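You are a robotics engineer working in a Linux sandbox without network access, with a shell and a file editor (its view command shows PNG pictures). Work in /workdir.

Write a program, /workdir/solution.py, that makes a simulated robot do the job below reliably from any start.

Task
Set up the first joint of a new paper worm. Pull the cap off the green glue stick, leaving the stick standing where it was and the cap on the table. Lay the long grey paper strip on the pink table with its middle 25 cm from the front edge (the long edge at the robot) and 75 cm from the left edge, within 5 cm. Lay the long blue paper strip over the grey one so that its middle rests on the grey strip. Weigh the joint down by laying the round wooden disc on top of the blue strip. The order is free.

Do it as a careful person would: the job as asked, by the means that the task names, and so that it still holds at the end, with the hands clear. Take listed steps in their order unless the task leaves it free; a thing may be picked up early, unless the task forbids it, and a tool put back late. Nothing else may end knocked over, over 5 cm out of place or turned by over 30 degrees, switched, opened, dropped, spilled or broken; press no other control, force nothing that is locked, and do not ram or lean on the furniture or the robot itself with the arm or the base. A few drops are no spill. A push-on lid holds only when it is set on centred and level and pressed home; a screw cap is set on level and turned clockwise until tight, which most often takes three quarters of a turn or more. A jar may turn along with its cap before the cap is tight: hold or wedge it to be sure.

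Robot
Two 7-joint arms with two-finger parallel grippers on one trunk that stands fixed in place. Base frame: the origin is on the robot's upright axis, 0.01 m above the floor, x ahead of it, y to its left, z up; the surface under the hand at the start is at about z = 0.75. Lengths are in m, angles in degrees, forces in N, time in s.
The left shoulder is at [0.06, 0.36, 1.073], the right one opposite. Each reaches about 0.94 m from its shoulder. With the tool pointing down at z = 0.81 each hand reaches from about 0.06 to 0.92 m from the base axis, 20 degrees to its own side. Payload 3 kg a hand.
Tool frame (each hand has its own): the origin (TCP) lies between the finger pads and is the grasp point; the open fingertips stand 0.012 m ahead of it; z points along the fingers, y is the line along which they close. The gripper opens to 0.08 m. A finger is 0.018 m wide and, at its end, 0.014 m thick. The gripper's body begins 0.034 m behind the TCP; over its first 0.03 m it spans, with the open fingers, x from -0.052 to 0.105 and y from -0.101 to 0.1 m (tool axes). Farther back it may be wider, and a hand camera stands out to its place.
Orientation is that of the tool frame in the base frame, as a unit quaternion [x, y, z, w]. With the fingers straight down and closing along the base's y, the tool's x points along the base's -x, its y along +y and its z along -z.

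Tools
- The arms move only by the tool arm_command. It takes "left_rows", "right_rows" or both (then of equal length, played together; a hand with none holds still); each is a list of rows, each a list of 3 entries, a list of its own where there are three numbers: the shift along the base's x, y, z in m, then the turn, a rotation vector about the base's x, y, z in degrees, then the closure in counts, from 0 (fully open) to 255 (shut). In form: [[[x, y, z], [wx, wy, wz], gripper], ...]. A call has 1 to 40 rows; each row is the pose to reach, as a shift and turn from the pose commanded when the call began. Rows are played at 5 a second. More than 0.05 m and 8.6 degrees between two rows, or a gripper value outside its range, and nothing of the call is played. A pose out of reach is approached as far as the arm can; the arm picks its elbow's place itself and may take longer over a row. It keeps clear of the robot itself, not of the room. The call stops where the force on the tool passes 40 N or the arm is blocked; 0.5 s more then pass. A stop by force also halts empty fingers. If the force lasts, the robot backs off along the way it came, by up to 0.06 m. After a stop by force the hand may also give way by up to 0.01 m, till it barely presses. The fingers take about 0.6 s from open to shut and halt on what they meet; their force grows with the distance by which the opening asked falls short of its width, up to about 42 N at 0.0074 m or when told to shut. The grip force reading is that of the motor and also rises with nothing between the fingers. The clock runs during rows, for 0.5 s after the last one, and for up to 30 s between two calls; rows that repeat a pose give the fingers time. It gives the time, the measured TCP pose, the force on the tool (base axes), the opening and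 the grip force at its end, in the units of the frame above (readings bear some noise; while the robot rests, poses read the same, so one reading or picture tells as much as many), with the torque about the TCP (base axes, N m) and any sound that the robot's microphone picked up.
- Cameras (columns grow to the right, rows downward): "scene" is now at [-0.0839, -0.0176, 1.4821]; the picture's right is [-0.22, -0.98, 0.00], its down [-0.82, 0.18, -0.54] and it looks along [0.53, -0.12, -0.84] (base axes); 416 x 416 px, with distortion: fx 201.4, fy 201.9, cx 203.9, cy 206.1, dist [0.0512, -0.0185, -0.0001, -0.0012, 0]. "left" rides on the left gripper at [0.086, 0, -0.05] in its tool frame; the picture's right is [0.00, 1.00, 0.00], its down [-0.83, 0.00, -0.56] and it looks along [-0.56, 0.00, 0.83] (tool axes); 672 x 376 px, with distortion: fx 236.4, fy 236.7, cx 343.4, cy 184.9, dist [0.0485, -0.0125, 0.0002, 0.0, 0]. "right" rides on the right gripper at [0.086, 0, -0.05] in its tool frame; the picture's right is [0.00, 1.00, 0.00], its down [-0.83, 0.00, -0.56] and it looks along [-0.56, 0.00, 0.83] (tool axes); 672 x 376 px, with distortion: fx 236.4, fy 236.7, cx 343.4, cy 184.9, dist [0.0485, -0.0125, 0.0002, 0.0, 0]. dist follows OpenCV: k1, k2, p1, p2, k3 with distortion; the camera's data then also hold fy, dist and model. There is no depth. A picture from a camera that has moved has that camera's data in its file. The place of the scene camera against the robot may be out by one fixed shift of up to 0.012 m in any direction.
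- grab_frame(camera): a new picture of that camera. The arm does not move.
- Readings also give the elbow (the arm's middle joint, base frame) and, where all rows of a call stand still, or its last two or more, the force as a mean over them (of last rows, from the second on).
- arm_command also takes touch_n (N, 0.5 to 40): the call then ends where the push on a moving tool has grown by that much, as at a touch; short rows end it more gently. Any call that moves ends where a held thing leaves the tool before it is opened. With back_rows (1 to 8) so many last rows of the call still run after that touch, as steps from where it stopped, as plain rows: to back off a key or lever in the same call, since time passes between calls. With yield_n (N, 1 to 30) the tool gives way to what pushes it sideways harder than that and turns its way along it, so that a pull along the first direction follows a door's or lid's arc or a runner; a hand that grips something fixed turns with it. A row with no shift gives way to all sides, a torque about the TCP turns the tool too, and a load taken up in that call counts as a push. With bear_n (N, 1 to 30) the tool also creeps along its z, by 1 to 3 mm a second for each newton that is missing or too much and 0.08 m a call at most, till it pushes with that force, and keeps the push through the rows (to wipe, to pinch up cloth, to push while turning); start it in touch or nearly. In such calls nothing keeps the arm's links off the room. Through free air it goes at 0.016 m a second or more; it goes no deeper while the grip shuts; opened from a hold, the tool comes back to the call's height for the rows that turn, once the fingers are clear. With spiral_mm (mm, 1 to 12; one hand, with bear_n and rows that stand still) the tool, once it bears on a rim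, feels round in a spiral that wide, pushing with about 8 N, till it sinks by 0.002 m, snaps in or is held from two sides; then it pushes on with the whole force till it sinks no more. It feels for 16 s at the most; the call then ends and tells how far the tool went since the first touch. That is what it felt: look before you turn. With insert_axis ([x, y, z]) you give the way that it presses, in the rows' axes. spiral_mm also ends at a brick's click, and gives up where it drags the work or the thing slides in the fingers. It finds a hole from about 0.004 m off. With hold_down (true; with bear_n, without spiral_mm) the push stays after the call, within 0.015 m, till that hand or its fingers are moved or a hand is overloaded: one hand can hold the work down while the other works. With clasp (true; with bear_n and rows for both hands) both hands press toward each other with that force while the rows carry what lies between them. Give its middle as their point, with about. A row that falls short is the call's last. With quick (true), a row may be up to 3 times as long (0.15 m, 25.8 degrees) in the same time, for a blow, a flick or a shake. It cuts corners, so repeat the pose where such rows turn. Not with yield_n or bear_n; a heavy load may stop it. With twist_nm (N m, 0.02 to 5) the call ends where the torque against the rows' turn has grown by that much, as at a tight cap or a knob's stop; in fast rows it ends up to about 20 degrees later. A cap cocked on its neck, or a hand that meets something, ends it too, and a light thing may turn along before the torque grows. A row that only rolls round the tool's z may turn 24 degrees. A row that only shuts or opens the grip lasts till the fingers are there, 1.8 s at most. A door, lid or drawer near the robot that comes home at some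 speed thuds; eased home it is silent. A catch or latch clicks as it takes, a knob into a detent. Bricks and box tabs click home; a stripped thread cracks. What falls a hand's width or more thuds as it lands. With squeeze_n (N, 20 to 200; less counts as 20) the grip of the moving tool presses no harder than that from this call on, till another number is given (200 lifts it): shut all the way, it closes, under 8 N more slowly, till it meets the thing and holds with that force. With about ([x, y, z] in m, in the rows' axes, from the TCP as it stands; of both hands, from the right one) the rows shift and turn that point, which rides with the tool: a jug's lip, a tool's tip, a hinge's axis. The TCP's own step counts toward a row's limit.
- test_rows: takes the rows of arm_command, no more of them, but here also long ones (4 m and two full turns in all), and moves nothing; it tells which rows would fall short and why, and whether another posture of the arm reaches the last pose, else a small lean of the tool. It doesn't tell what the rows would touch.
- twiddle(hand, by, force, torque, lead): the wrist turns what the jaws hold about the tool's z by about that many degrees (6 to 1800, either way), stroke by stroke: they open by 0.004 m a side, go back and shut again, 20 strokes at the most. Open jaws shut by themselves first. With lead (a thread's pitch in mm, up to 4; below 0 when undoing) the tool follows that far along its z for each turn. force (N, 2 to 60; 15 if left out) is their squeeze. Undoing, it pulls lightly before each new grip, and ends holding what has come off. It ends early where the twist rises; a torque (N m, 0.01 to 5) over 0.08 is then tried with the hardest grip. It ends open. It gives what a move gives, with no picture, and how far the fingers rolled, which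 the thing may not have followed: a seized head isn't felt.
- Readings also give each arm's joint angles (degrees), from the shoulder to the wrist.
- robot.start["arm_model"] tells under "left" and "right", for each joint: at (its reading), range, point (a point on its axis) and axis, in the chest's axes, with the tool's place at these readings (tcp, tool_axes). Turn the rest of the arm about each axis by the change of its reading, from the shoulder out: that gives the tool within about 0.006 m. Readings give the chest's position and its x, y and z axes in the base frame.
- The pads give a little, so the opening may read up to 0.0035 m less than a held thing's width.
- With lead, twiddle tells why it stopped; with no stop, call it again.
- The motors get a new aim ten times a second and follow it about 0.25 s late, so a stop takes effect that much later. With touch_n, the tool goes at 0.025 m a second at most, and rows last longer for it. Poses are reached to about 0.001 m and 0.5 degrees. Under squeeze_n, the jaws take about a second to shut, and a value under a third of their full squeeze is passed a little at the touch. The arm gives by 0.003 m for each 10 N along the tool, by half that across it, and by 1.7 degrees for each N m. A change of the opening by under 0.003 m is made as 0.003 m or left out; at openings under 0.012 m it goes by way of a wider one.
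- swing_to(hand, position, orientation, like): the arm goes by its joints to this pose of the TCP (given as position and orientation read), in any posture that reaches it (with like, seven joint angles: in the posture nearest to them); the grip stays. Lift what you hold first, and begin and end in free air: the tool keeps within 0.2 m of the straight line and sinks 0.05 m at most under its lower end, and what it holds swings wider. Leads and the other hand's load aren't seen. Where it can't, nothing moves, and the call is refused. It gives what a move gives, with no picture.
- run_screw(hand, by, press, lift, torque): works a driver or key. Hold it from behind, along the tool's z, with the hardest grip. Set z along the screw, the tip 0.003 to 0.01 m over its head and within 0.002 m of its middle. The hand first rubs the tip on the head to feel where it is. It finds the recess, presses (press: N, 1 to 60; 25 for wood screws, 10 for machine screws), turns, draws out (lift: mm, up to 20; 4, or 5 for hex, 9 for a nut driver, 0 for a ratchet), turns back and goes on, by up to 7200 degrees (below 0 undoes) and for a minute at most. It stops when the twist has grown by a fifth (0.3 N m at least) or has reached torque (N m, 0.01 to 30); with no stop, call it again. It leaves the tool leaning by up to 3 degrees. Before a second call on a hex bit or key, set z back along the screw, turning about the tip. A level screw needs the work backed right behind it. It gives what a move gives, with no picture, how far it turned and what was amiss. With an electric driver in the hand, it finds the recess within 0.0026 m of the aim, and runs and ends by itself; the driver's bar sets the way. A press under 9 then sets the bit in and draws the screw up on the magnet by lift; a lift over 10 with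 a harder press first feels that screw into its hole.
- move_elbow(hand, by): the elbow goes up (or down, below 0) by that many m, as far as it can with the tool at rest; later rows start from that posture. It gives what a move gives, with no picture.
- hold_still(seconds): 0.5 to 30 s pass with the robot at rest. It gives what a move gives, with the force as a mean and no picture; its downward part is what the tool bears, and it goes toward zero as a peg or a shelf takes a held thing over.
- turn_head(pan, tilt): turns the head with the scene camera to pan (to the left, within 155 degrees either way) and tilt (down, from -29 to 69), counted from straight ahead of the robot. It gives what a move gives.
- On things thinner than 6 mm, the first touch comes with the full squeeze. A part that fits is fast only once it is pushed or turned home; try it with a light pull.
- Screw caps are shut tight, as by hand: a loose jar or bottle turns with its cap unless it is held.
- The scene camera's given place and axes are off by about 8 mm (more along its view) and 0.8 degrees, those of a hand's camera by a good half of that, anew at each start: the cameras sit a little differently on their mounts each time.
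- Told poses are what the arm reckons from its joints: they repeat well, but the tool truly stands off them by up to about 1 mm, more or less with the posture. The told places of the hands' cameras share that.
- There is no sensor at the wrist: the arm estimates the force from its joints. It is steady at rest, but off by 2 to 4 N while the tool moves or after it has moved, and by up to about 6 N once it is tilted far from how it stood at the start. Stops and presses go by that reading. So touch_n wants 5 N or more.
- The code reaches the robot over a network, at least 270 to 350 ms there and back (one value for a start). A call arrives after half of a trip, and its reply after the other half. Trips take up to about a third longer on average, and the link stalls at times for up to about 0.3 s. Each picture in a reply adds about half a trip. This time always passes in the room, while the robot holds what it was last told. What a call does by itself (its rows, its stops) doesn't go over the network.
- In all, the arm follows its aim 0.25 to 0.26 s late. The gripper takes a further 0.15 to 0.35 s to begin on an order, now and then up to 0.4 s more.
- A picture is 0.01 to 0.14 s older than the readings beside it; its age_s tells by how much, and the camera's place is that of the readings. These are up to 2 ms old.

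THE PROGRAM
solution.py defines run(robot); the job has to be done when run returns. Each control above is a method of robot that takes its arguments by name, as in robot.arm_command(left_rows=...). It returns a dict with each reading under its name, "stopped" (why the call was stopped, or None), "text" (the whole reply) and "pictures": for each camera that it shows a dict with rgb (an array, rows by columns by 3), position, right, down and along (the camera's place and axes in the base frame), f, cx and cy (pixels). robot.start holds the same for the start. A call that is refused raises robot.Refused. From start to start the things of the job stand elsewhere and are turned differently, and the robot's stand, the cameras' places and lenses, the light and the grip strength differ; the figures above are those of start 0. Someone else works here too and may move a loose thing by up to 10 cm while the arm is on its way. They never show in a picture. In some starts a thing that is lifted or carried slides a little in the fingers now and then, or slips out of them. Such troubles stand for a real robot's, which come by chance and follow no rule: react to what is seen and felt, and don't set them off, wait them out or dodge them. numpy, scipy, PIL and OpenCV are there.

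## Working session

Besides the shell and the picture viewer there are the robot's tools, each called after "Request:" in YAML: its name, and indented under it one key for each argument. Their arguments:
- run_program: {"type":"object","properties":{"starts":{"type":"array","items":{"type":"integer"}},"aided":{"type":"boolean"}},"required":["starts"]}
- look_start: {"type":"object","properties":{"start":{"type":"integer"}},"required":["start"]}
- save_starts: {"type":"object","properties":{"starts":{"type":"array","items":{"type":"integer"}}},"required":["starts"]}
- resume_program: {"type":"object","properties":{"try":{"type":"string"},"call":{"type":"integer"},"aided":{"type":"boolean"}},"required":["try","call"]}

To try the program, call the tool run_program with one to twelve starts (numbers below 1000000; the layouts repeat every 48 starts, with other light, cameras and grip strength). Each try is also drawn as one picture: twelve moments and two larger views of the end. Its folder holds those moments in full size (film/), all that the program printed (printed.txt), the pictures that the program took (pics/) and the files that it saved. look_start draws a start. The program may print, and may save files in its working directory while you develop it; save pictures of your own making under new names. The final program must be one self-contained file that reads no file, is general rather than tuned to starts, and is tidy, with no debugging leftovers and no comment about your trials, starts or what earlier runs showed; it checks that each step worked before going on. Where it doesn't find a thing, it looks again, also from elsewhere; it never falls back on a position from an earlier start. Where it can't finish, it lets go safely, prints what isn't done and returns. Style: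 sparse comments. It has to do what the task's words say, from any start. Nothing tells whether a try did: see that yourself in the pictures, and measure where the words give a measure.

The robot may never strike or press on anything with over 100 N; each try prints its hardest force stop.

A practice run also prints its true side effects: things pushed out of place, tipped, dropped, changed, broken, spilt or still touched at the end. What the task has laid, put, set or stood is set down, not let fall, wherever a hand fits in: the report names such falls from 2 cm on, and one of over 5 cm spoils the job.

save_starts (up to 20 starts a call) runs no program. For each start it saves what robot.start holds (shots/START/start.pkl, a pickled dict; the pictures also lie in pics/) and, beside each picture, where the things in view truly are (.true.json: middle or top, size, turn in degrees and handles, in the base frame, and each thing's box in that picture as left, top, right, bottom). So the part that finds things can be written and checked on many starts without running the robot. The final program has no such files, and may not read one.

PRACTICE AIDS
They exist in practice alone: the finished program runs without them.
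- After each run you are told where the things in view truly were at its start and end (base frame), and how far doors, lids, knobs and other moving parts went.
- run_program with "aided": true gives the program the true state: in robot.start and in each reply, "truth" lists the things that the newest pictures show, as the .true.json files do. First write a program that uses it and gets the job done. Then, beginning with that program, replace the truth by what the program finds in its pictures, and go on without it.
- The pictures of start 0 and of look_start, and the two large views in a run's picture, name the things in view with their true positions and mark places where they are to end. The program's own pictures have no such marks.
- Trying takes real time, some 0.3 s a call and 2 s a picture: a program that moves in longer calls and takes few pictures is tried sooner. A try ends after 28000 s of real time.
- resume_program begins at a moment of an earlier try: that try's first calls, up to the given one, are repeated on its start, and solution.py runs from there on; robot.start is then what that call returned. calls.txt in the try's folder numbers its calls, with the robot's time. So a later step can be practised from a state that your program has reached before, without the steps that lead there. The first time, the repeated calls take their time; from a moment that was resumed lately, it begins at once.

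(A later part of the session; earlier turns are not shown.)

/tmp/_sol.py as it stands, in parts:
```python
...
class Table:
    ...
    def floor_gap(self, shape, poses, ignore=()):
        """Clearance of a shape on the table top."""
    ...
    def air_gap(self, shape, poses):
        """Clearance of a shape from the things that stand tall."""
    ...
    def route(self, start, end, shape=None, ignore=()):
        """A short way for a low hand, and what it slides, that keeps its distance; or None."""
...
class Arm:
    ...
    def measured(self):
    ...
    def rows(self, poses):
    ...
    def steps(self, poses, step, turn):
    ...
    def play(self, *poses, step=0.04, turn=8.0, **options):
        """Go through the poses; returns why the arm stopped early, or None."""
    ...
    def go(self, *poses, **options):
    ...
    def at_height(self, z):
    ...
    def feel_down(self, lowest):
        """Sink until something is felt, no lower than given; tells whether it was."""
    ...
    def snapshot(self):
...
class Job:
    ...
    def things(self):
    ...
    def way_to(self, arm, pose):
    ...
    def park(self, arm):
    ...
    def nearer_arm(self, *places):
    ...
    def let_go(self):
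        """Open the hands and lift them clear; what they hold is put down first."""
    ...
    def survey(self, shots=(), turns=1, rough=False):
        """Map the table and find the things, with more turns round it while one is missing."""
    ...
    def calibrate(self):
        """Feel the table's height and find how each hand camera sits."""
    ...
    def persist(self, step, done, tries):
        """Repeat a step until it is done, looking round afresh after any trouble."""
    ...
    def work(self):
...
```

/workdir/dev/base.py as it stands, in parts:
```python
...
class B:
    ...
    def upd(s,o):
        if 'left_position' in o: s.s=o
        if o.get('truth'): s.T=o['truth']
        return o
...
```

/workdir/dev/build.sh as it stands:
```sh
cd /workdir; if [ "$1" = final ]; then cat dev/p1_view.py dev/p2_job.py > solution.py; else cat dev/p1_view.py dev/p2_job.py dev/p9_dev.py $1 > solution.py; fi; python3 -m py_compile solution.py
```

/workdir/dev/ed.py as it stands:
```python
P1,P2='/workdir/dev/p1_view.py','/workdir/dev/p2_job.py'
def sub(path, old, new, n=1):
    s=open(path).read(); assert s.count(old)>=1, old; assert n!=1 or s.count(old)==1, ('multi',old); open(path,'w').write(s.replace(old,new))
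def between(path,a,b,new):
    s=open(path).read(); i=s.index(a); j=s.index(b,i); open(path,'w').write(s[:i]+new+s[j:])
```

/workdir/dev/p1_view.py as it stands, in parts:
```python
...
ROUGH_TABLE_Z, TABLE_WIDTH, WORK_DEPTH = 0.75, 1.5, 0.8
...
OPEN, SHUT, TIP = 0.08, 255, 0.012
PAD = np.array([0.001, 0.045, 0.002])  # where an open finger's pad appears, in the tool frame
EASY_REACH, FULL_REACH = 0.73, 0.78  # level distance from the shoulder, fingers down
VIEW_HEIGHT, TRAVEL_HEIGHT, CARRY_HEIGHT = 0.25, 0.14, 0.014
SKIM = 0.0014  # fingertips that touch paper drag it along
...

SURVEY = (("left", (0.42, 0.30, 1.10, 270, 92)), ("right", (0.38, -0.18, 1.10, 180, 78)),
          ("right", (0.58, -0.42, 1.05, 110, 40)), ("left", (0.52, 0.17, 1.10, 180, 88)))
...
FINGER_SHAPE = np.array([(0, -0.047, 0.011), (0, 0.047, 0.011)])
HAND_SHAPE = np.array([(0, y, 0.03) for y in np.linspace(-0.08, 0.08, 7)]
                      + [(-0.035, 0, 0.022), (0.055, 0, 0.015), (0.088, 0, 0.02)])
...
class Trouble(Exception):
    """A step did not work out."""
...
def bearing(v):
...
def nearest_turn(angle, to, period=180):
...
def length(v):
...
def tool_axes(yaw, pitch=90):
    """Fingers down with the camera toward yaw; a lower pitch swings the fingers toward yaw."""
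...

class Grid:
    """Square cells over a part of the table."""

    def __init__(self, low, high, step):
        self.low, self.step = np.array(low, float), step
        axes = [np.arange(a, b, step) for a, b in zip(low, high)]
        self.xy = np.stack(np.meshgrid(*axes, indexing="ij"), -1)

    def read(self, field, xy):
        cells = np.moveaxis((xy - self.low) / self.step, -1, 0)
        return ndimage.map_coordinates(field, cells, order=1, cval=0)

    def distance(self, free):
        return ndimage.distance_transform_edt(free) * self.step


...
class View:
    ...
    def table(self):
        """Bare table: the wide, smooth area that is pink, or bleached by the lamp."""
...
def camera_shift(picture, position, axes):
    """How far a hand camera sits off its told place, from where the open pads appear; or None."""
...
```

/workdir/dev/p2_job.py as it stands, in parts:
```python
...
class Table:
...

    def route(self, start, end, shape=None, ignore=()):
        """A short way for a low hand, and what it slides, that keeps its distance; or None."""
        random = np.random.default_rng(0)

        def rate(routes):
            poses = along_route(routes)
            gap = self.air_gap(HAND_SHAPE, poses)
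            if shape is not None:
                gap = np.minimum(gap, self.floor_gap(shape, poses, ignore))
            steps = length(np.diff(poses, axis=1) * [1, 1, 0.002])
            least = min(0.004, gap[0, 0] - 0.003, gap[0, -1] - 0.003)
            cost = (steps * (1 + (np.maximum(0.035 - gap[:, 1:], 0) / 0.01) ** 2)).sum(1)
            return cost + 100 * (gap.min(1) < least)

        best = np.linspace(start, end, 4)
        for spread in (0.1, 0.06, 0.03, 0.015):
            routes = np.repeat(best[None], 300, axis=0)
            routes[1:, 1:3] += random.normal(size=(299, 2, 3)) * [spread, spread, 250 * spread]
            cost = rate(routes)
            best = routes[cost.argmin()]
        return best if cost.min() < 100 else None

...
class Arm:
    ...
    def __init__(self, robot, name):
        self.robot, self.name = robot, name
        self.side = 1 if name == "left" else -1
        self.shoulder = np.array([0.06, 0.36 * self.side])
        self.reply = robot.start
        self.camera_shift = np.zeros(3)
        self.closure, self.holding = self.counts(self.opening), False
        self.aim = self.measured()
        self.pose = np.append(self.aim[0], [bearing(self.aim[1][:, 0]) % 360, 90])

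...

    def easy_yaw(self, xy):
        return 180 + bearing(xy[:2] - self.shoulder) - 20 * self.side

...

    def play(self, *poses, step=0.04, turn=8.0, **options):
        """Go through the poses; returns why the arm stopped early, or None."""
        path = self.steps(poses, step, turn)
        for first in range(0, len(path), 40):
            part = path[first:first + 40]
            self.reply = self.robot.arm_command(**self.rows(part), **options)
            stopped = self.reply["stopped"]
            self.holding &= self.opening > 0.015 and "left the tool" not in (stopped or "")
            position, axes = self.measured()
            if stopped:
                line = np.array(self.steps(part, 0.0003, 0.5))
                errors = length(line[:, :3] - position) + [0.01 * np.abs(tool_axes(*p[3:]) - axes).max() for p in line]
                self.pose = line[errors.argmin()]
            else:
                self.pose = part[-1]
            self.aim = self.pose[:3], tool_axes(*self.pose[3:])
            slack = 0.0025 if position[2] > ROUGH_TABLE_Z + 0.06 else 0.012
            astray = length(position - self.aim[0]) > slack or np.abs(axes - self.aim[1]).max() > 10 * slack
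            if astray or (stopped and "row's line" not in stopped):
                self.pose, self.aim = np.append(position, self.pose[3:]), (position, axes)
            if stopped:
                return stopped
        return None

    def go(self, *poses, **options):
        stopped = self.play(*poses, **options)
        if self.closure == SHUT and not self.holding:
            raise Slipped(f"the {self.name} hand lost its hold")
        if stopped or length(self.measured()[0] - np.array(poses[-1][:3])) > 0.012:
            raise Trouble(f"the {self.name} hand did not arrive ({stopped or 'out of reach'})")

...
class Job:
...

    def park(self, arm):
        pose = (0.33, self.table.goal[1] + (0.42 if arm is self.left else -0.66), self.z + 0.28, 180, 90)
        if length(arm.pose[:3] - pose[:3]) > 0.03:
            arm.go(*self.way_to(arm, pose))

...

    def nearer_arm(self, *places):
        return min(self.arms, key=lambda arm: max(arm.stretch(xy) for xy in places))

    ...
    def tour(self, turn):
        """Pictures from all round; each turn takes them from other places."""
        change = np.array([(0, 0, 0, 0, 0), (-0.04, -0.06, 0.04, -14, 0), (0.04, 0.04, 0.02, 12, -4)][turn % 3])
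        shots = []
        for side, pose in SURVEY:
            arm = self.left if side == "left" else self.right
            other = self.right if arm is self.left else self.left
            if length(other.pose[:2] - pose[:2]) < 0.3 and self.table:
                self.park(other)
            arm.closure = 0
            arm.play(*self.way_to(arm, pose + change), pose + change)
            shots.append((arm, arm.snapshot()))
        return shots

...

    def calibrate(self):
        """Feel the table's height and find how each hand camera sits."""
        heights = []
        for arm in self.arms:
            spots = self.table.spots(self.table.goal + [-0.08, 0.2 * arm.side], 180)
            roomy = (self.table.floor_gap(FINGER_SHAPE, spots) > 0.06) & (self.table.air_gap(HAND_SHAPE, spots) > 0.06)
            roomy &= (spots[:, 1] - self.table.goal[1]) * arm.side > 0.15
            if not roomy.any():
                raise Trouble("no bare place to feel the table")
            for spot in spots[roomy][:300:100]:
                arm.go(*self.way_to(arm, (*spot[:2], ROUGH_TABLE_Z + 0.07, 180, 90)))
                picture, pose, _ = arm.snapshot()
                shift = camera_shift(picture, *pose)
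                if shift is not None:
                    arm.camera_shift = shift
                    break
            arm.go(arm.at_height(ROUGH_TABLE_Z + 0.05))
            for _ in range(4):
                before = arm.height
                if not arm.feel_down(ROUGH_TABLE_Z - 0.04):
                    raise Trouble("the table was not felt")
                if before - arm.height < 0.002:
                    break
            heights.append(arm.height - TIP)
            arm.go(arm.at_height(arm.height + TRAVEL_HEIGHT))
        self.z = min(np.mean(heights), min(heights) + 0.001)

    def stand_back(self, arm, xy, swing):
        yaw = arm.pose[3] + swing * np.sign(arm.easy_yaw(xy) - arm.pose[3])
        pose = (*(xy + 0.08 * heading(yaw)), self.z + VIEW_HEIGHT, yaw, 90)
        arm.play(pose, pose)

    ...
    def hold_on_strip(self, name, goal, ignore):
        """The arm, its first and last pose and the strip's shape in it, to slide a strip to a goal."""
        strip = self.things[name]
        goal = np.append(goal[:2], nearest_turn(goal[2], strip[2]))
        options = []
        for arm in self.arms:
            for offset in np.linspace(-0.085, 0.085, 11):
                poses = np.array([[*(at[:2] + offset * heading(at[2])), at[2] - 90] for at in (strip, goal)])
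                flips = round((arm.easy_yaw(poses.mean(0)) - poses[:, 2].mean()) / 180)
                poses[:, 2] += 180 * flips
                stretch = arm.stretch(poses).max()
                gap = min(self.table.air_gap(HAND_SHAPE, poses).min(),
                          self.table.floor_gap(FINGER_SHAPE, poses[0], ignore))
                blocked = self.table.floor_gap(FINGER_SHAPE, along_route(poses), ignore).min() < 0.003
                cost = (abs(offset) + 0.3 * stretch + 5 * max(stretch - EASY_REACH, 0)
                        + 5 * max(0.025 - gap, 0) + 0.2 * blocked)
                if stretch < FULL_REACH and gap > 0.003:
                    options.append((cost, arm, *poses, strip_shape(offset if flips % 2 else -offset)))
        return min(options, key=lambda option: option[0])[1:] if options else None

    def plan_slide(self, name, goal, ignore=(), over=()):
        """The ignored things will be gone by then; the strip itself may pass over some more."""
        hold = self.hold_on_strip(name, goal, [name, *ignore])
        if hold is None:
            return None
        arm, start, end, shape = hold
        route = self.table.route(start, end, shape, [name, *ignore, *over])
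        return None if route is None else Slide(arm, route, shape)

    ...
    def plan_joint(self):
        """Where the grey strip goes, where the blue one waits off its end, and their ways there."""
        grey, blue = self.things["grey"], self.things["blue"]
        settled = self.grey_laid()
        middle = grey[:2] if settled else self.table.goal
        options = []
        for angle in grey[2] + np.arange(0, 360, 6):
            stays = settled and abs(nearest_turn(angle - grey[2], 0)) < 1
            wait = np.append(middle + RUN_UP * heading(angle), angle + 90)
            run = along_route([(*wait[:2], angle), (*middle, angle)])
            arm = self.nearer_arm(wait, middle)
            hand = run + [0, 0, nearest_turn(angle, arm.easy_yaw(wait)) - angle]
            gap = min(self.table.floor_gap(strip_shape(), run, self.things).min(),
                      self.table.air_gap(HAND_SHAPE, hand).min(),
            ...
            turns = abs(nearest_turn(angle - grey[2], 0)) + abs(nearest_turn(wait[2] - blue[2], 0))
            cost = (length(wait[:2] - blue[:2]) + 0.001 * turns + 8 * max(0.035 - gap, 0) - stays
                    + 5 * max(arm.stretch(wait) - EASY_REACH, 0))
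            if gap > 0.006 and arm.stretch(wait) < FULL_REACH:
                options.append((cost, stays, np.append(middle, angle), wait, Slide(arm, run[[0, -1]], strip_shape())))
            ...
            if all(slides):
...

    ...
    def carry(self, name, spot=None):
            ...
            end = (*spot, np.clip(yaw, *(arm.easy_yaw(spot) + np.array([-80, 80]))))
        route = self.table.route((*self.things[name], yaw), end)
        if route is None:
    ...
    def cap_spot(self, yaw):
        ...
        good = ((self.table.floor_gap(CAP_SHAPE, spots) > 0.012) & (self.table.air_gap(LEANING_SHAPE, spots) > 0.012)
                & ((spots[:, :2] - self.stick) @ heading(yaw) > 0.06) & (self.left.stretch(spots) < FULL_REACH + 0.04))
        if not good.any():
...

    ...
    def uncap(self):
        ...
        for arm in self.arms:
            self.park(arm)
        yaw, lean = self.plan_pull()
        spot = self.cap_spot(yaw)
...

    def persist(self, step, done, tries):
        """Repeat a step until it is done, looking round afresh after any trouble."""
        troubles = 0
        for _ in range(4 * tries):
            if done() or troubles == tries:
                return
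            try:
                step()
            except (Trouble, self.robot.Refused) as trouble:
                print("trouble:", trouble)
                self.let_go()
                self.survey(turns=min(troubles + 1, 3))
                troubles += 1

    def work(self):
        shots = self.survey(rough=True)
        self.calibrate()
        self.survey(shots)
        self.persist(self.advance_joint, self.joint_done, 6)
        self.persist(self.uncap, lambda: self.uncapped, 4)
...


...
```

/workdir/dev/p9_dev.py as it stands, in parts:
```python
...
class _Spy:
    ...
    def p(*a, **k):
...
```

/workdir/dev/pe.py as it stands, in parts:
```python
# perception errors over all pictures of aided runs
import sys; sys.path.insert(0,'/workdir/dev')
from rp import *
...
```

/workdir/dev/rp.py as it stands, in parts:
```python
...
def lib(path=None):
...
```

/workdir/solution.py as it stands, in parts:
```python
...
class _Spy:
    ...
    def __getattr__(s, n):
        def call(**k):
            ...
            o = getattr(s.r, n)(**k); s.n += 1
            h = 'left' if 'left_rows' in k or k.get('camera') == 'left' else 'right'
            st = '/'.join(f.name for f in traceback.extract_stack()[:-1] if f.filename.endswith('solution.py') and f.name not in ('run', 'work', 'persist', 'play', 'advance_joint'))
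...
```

```bash
cd /workdir && python3 - <<'E'
import sys; sys.path.insert(0,'/workdir/dev')
from ed import *
sub(P1,'EASY_REACH, FULL_REACH = 0.73, 0.78  # level distance from the shoulder, fingers down\n',
 'EASY_REACH = (0.33, 0.73)  # level distance from the shoulder, fingers down\nMOST_STRAIN = 0.05\n')
sub(P2,'''    def easy_yaw(self, xy):''','''    def strain(self, xy):
        """How far places lie outside the ring that the arm reaches with ease."""
        stretch = self.stretch(xy)
        return np.abs(stretch - np.clip(stretch, *EASY_REACH))

    def easy_yaw(self, xy):''')
sub(P2,'''    def nearer_arm(self, *places):
        return min(self.arms, key=lambda arm: max(arm.stretch(xy) for xy in places))''',
'''    def handier_arm(self, *places):
        xy = [place[:2] for place in places]
        return min(self.arms, key=lambda arm: arm.stretch(xy).max() + 10 * arm.strain(xy).max())''')
sub(P2,'nearer_arm','handier_arm',0)
sub(P2,'''                stretch = arm.stretch(poses).max()
''','''                stretch, strain = arm.stretch(poses).max(), arm.strain(poses).max()
''')
sub(P2,'''                cost = (abs(offset) + 0.3 * stretch + 5 * max(stretch - EASY_REACH, 0)
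                        + 5 * max(0.025 - gap, 0) + 0.2 * blocked)
                if stretch < FULL_REACH and gap > 0.003:''','''                cost = abs(offset) + 0.3 * stretch + 5 * strain + 5 * max(0.025 - gap, 0) + 0.2 * blocked
                if strain < MOST_STRAIN and gap > 0.003:''')
sub(P2,'''            cost = (length(wait[:2] - blue[:2]) + 0.001 * turns + 8 * max(0.035 - gap, 0) - stays
                    + 5 * max(arm.stretch(wait) - EASY_REACH, 0))
            if gap > 0.006 and arm.stretch(wait) < FULL_REACH:''','''            cost = length(wait[:2] - blue[:2]) + 0.001 * turns + 8 * max(0.035 - gap, 0) + 5 * arm.strain(wait) - stays
            if gap > 0.006 and arm.strain(wait) < MOST_STRAIN:''')
sub(P2,'''                      & (self.handier_arm(at).stretch(spots) < EASY_REACH - 0.05)]''','''                      & (self.handier_arm(at).strain(spots) == 0)]''')
sub(P2,'''(self.left.stretch(spots) < FULL_REACH + 0.04))''','''(self.left.strain(spots) < 0.09))''')
sub(P2,'def route(self, start, end, shape=None, ignore=()):','def route(self, arm, start, end, shape=None, ignore=()):')
sub(P2,'''            gap = self.air_gap(HAND_SHAPE, poses)
            if shape''','''            gap = np.minimum(self.air_gap(HAND_SHAPE, poses), MOST_STRAIN + 0.01 - arm.strain(poses))
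            if shape''')
sub(P2,'self.table.route(start, end,','self.table.route(arm, start, end,')
sub(P2,'self.table.route((*self.things[name], yaw), end)','self.table.route(arm, (*self.things[name], yaw), end)')
# parking
between(P2,'    def park(self, arm):','    def handier_arm','''    def park(self, arm, clear_of):
        """Take a hand out to its own side, away from where the other one is to work."""
        aside = max(arm.side * self.table.goal[1] + PARKING[arm.name], arm.side * clear_of[1] + 0.28)
        pose = (0.33, arm.side * aside, self.z + 0.28, 180, 90)
        if length(arm.pose[:3] - pose[:3]) > 0.03:
            arm.go(*self.way_to(arm, pose))

    def other(self, arm):
        return self.right if arm is self.left else self.left

    def hover(self, arm, pose):
        self.park(self.other(arm), pose)
        arm.closure = 0
        arm.go(*self.way_to(arm, (*pose[:2], self.z + TRAVEL_HEIGHT, pose[2], 90)))

''')
sub(P2,'''            other = self.right if arm is self.left else self.left
            if length(other.pose[:2] - pose[:2]) < 0.3 and self.table:
                self.park(other)''','''            if length(self.other(arm).pose[:2] - pose[:2]) < 0.3 and self.table:
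                self.park(self.other(arm), pose)''')
sub(P2,'''            self.park(arm)
''','''            self.park(arm, self.table.goal)
''')
sub(P1,'''SURVEY = (''','''PARKING = {"left": 0.42, "right": 0.66}  # from the table's middle
SURVEY = (''')
between(P2,'    def calibrate(self):','    def stand_back','''    def calibrate(self):
        """Feel the table's height and find how each hand camera sits."""
        heights = []
        for arm in self.arms:
            spots = self.table.spots(self.table.goal + [-0.08, 0.2 * arm.side], 180)
            roomy = (self.table.floor_gap(FINGER_SHAPE, spots) > 0.06) & (self.table.air_gap(HAND_SHAPE, spots) > 0.06)
            roomy &= ((spots[:, 1] - self.table.goal[1]) * arm.side > 0.15) & (arm.strain(spots) == 0)
            if not roomy.any():
                raise Trouble("no bare place to feel the table")
            for spot in spots[roomy][:300:100]:
                arm.go(*self.way_to(arm, (*spot[:2], ROUGH_TABLE_Z + 0.05, 180, 90)))
                picture, pose, _ = arm.snapshot()
                heights.append(self.feel_table(arm))
                # only the pads are dark in the pictures from both heights
                brightest = np.maximum(picture["rgb"], arm.snapshot()[0]["rgb"])
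                arm.go(arm.at_height(arm.height + TRAVEL_HEIGHT))
                shift = camera_shift({**picture, "rgb": brightest}, *pose)
                if shift is not None:
                    arm.camera_shift = shift
                    break
        self.z = min(np.mean(heights), min(heights) + 0.001)

    @staticmethod
    def feel_table(arm):
        for _ in range(4):
            before = arm.height
            if arm.feel_down(ROUGH_TABLE_Z - 0.04) and before - arm.height < 0.002:
                return arm.height - TIP
        raise Trouble("the table was not felt")

''')
between(P2,'    def play(self','    def go(','''    def play(self, *poses, step=0.04, turn=8.0, **options):
        """Go through the poses; returns why the arm stopped early, or None."""
        path = self.steps(poses, step, turn)
        for first in range(0, len(path), 40):
            part = path[first:first + 40]
            self.reply = self.robot.arm_command(**self.rows(part), **options)
            stopped = self.reply["stopped"] or ("out of reach" if "out of reach" in self.reply["text"] else None)
            self.holding &= self.opening > 0.015 and "left the tool" not in (stopped or "")
            self.keep_track(part, stopped)
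            if stopped:
                return stopped
        return None

    def keep_track(self, path, stopped):
        """Work out the commanded pose, from which the next rows count."""
        position, axes = self.measured()
        if stopped:
            line = np.array(self.steps(path, 0.0003, 0.5))
            errors = length(line[:, :3] - position) + [0.01 * np.abs(tool_axes(*p[3:]) - axes).max() for p in line]
            self.pose = line[errors.argmin()]
        else:
            self.pose = path[-1]
        self.aim = self.pose[:3], tool_axes(*self.pose[3:])
        slack = 0.0025 if position[2] > ROUGH_TABLE_Z + 0.06 else 0.012
        astray = length(position - self.aim[0]) > slack or np.abs(axes - self.aim[1]).max() > 10 * slack
        if astray or (stopped and "row's line" not in stopped):
            angles = tool_angles(axes, self.pose[3]) if astray else self.pose[3:]
            self.pose, self.aim = np.append(position, angles), (position, axes)

''')
sub(P2,"self.pose = np.append(self.aim[0], [bearing(self.aim[1][:, 0]) % 360, 90])","self.pose = np.append(self.aim[0], tool_angles(self.aim[1], 180))")
sub(P1,'''class Grid:''','''def tool_angles(axes, near_yaw):
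    return nearest_turn(bearing(axes[:, 1]) + 90, near_yaw, 360), bearing((axes[2, 0], -axes[2, 2]))


class Grid:''')
between(P2,'    def persist(','    def work(','''    def persist(self, step, done, tries):
        """Repeat a step until it is done, looking round afresh after any trouble."""
        troubles, in_doubt = 0, False
        for _ in range(4 * tries):
            try:
                if in_doubt:
                    self.let_go()
                    self.survey(turns=min(troubles, 3))
                    in_doubt = False
                if done() or troubles >= tries:
                    return
                step()
            except (Trouble, self.robot.Refused) as trouble:
                print("trouble:", trouble)
                troubles, in_doubt = troubles + 1, True
                if troubles > tries:
                    raise

''')
E
python3 - <<'E'
import sys; sys.path.insert(0,'/workdir/dev')
from rp import *
g=lib()
for y,p in((180,90),(110,20),(110,135),(300,92),(40,122)): print(g['tool_angles'](g['tool_axes'](y,p),180))
E
grep -n "calibrate" -A6 dev/pe.py | head -20
```

```text
(180.0, 90.0)
(110.0, 20.0)
(110.0, 135.0)
(300.0, 92.0)
(40.0, 122.0)
19:        if st.startswith('calibrate') and calls[i-1][0]=='grab_frame':
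20-            h=calls[i-1][1]['camera']; r=calls[i-2][2]
21-            x=g['camera_shift'](calls[i-1][2]['pictures'][h],np.array(r[h+'_position']),Rotation.from_quat(r[h+'_orientation']).as_matrix())
22-            if x is not None: sh[h]=x
23-    z=[t for t in s['truth'] if 'table' in t['name']][0]
24-    z=[v for k,v in z.items() if k in('centre','top')][0][2]
25-    return calls,log,sh,z
```

```bash
cd /workdir && python3 - <<'E'
import sys; sys.path.insert(0,'/workdir/dev')
from ed import *
import pickle
s,c=pickle.load(open('runs/012_start0/calls.pkl','rb'))
print(len(c[61][1]['left_rows']), c[60][2]['time_s'], c[61][2]['time_s'], c[61][2]['left_position'], c[59][2]['left_position'], c[61][1]['left_rows'][-1], c[61][1]['left_rows'][9])
sub('/workdir/dev/pe.py',"""            x=g['camera_shift'](calls[i-1][2]['pictures'][h],np""","""            pic=calls[i-1][2]['pictures'][h]; pic={**pic,'rgb':np.maximum(pic['rgb'],last.get(h,pic)['rgb'])}; last[h]=calls[i-1][2]['pictures'][h]
            x=g['camera_shift'](pic,np""")
sub('/workdir/dev/pe.py',"    sh={}\n","    sh={}; last={}\n")
E
sh dev/build.sh; python3 -m pyflakes solution.py
```

```text
Traceback (most recent call last):
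  File "<stdin>", line 5, in <module>
KeyError: 'time_s'
python3.13: No module named pyflakes
```

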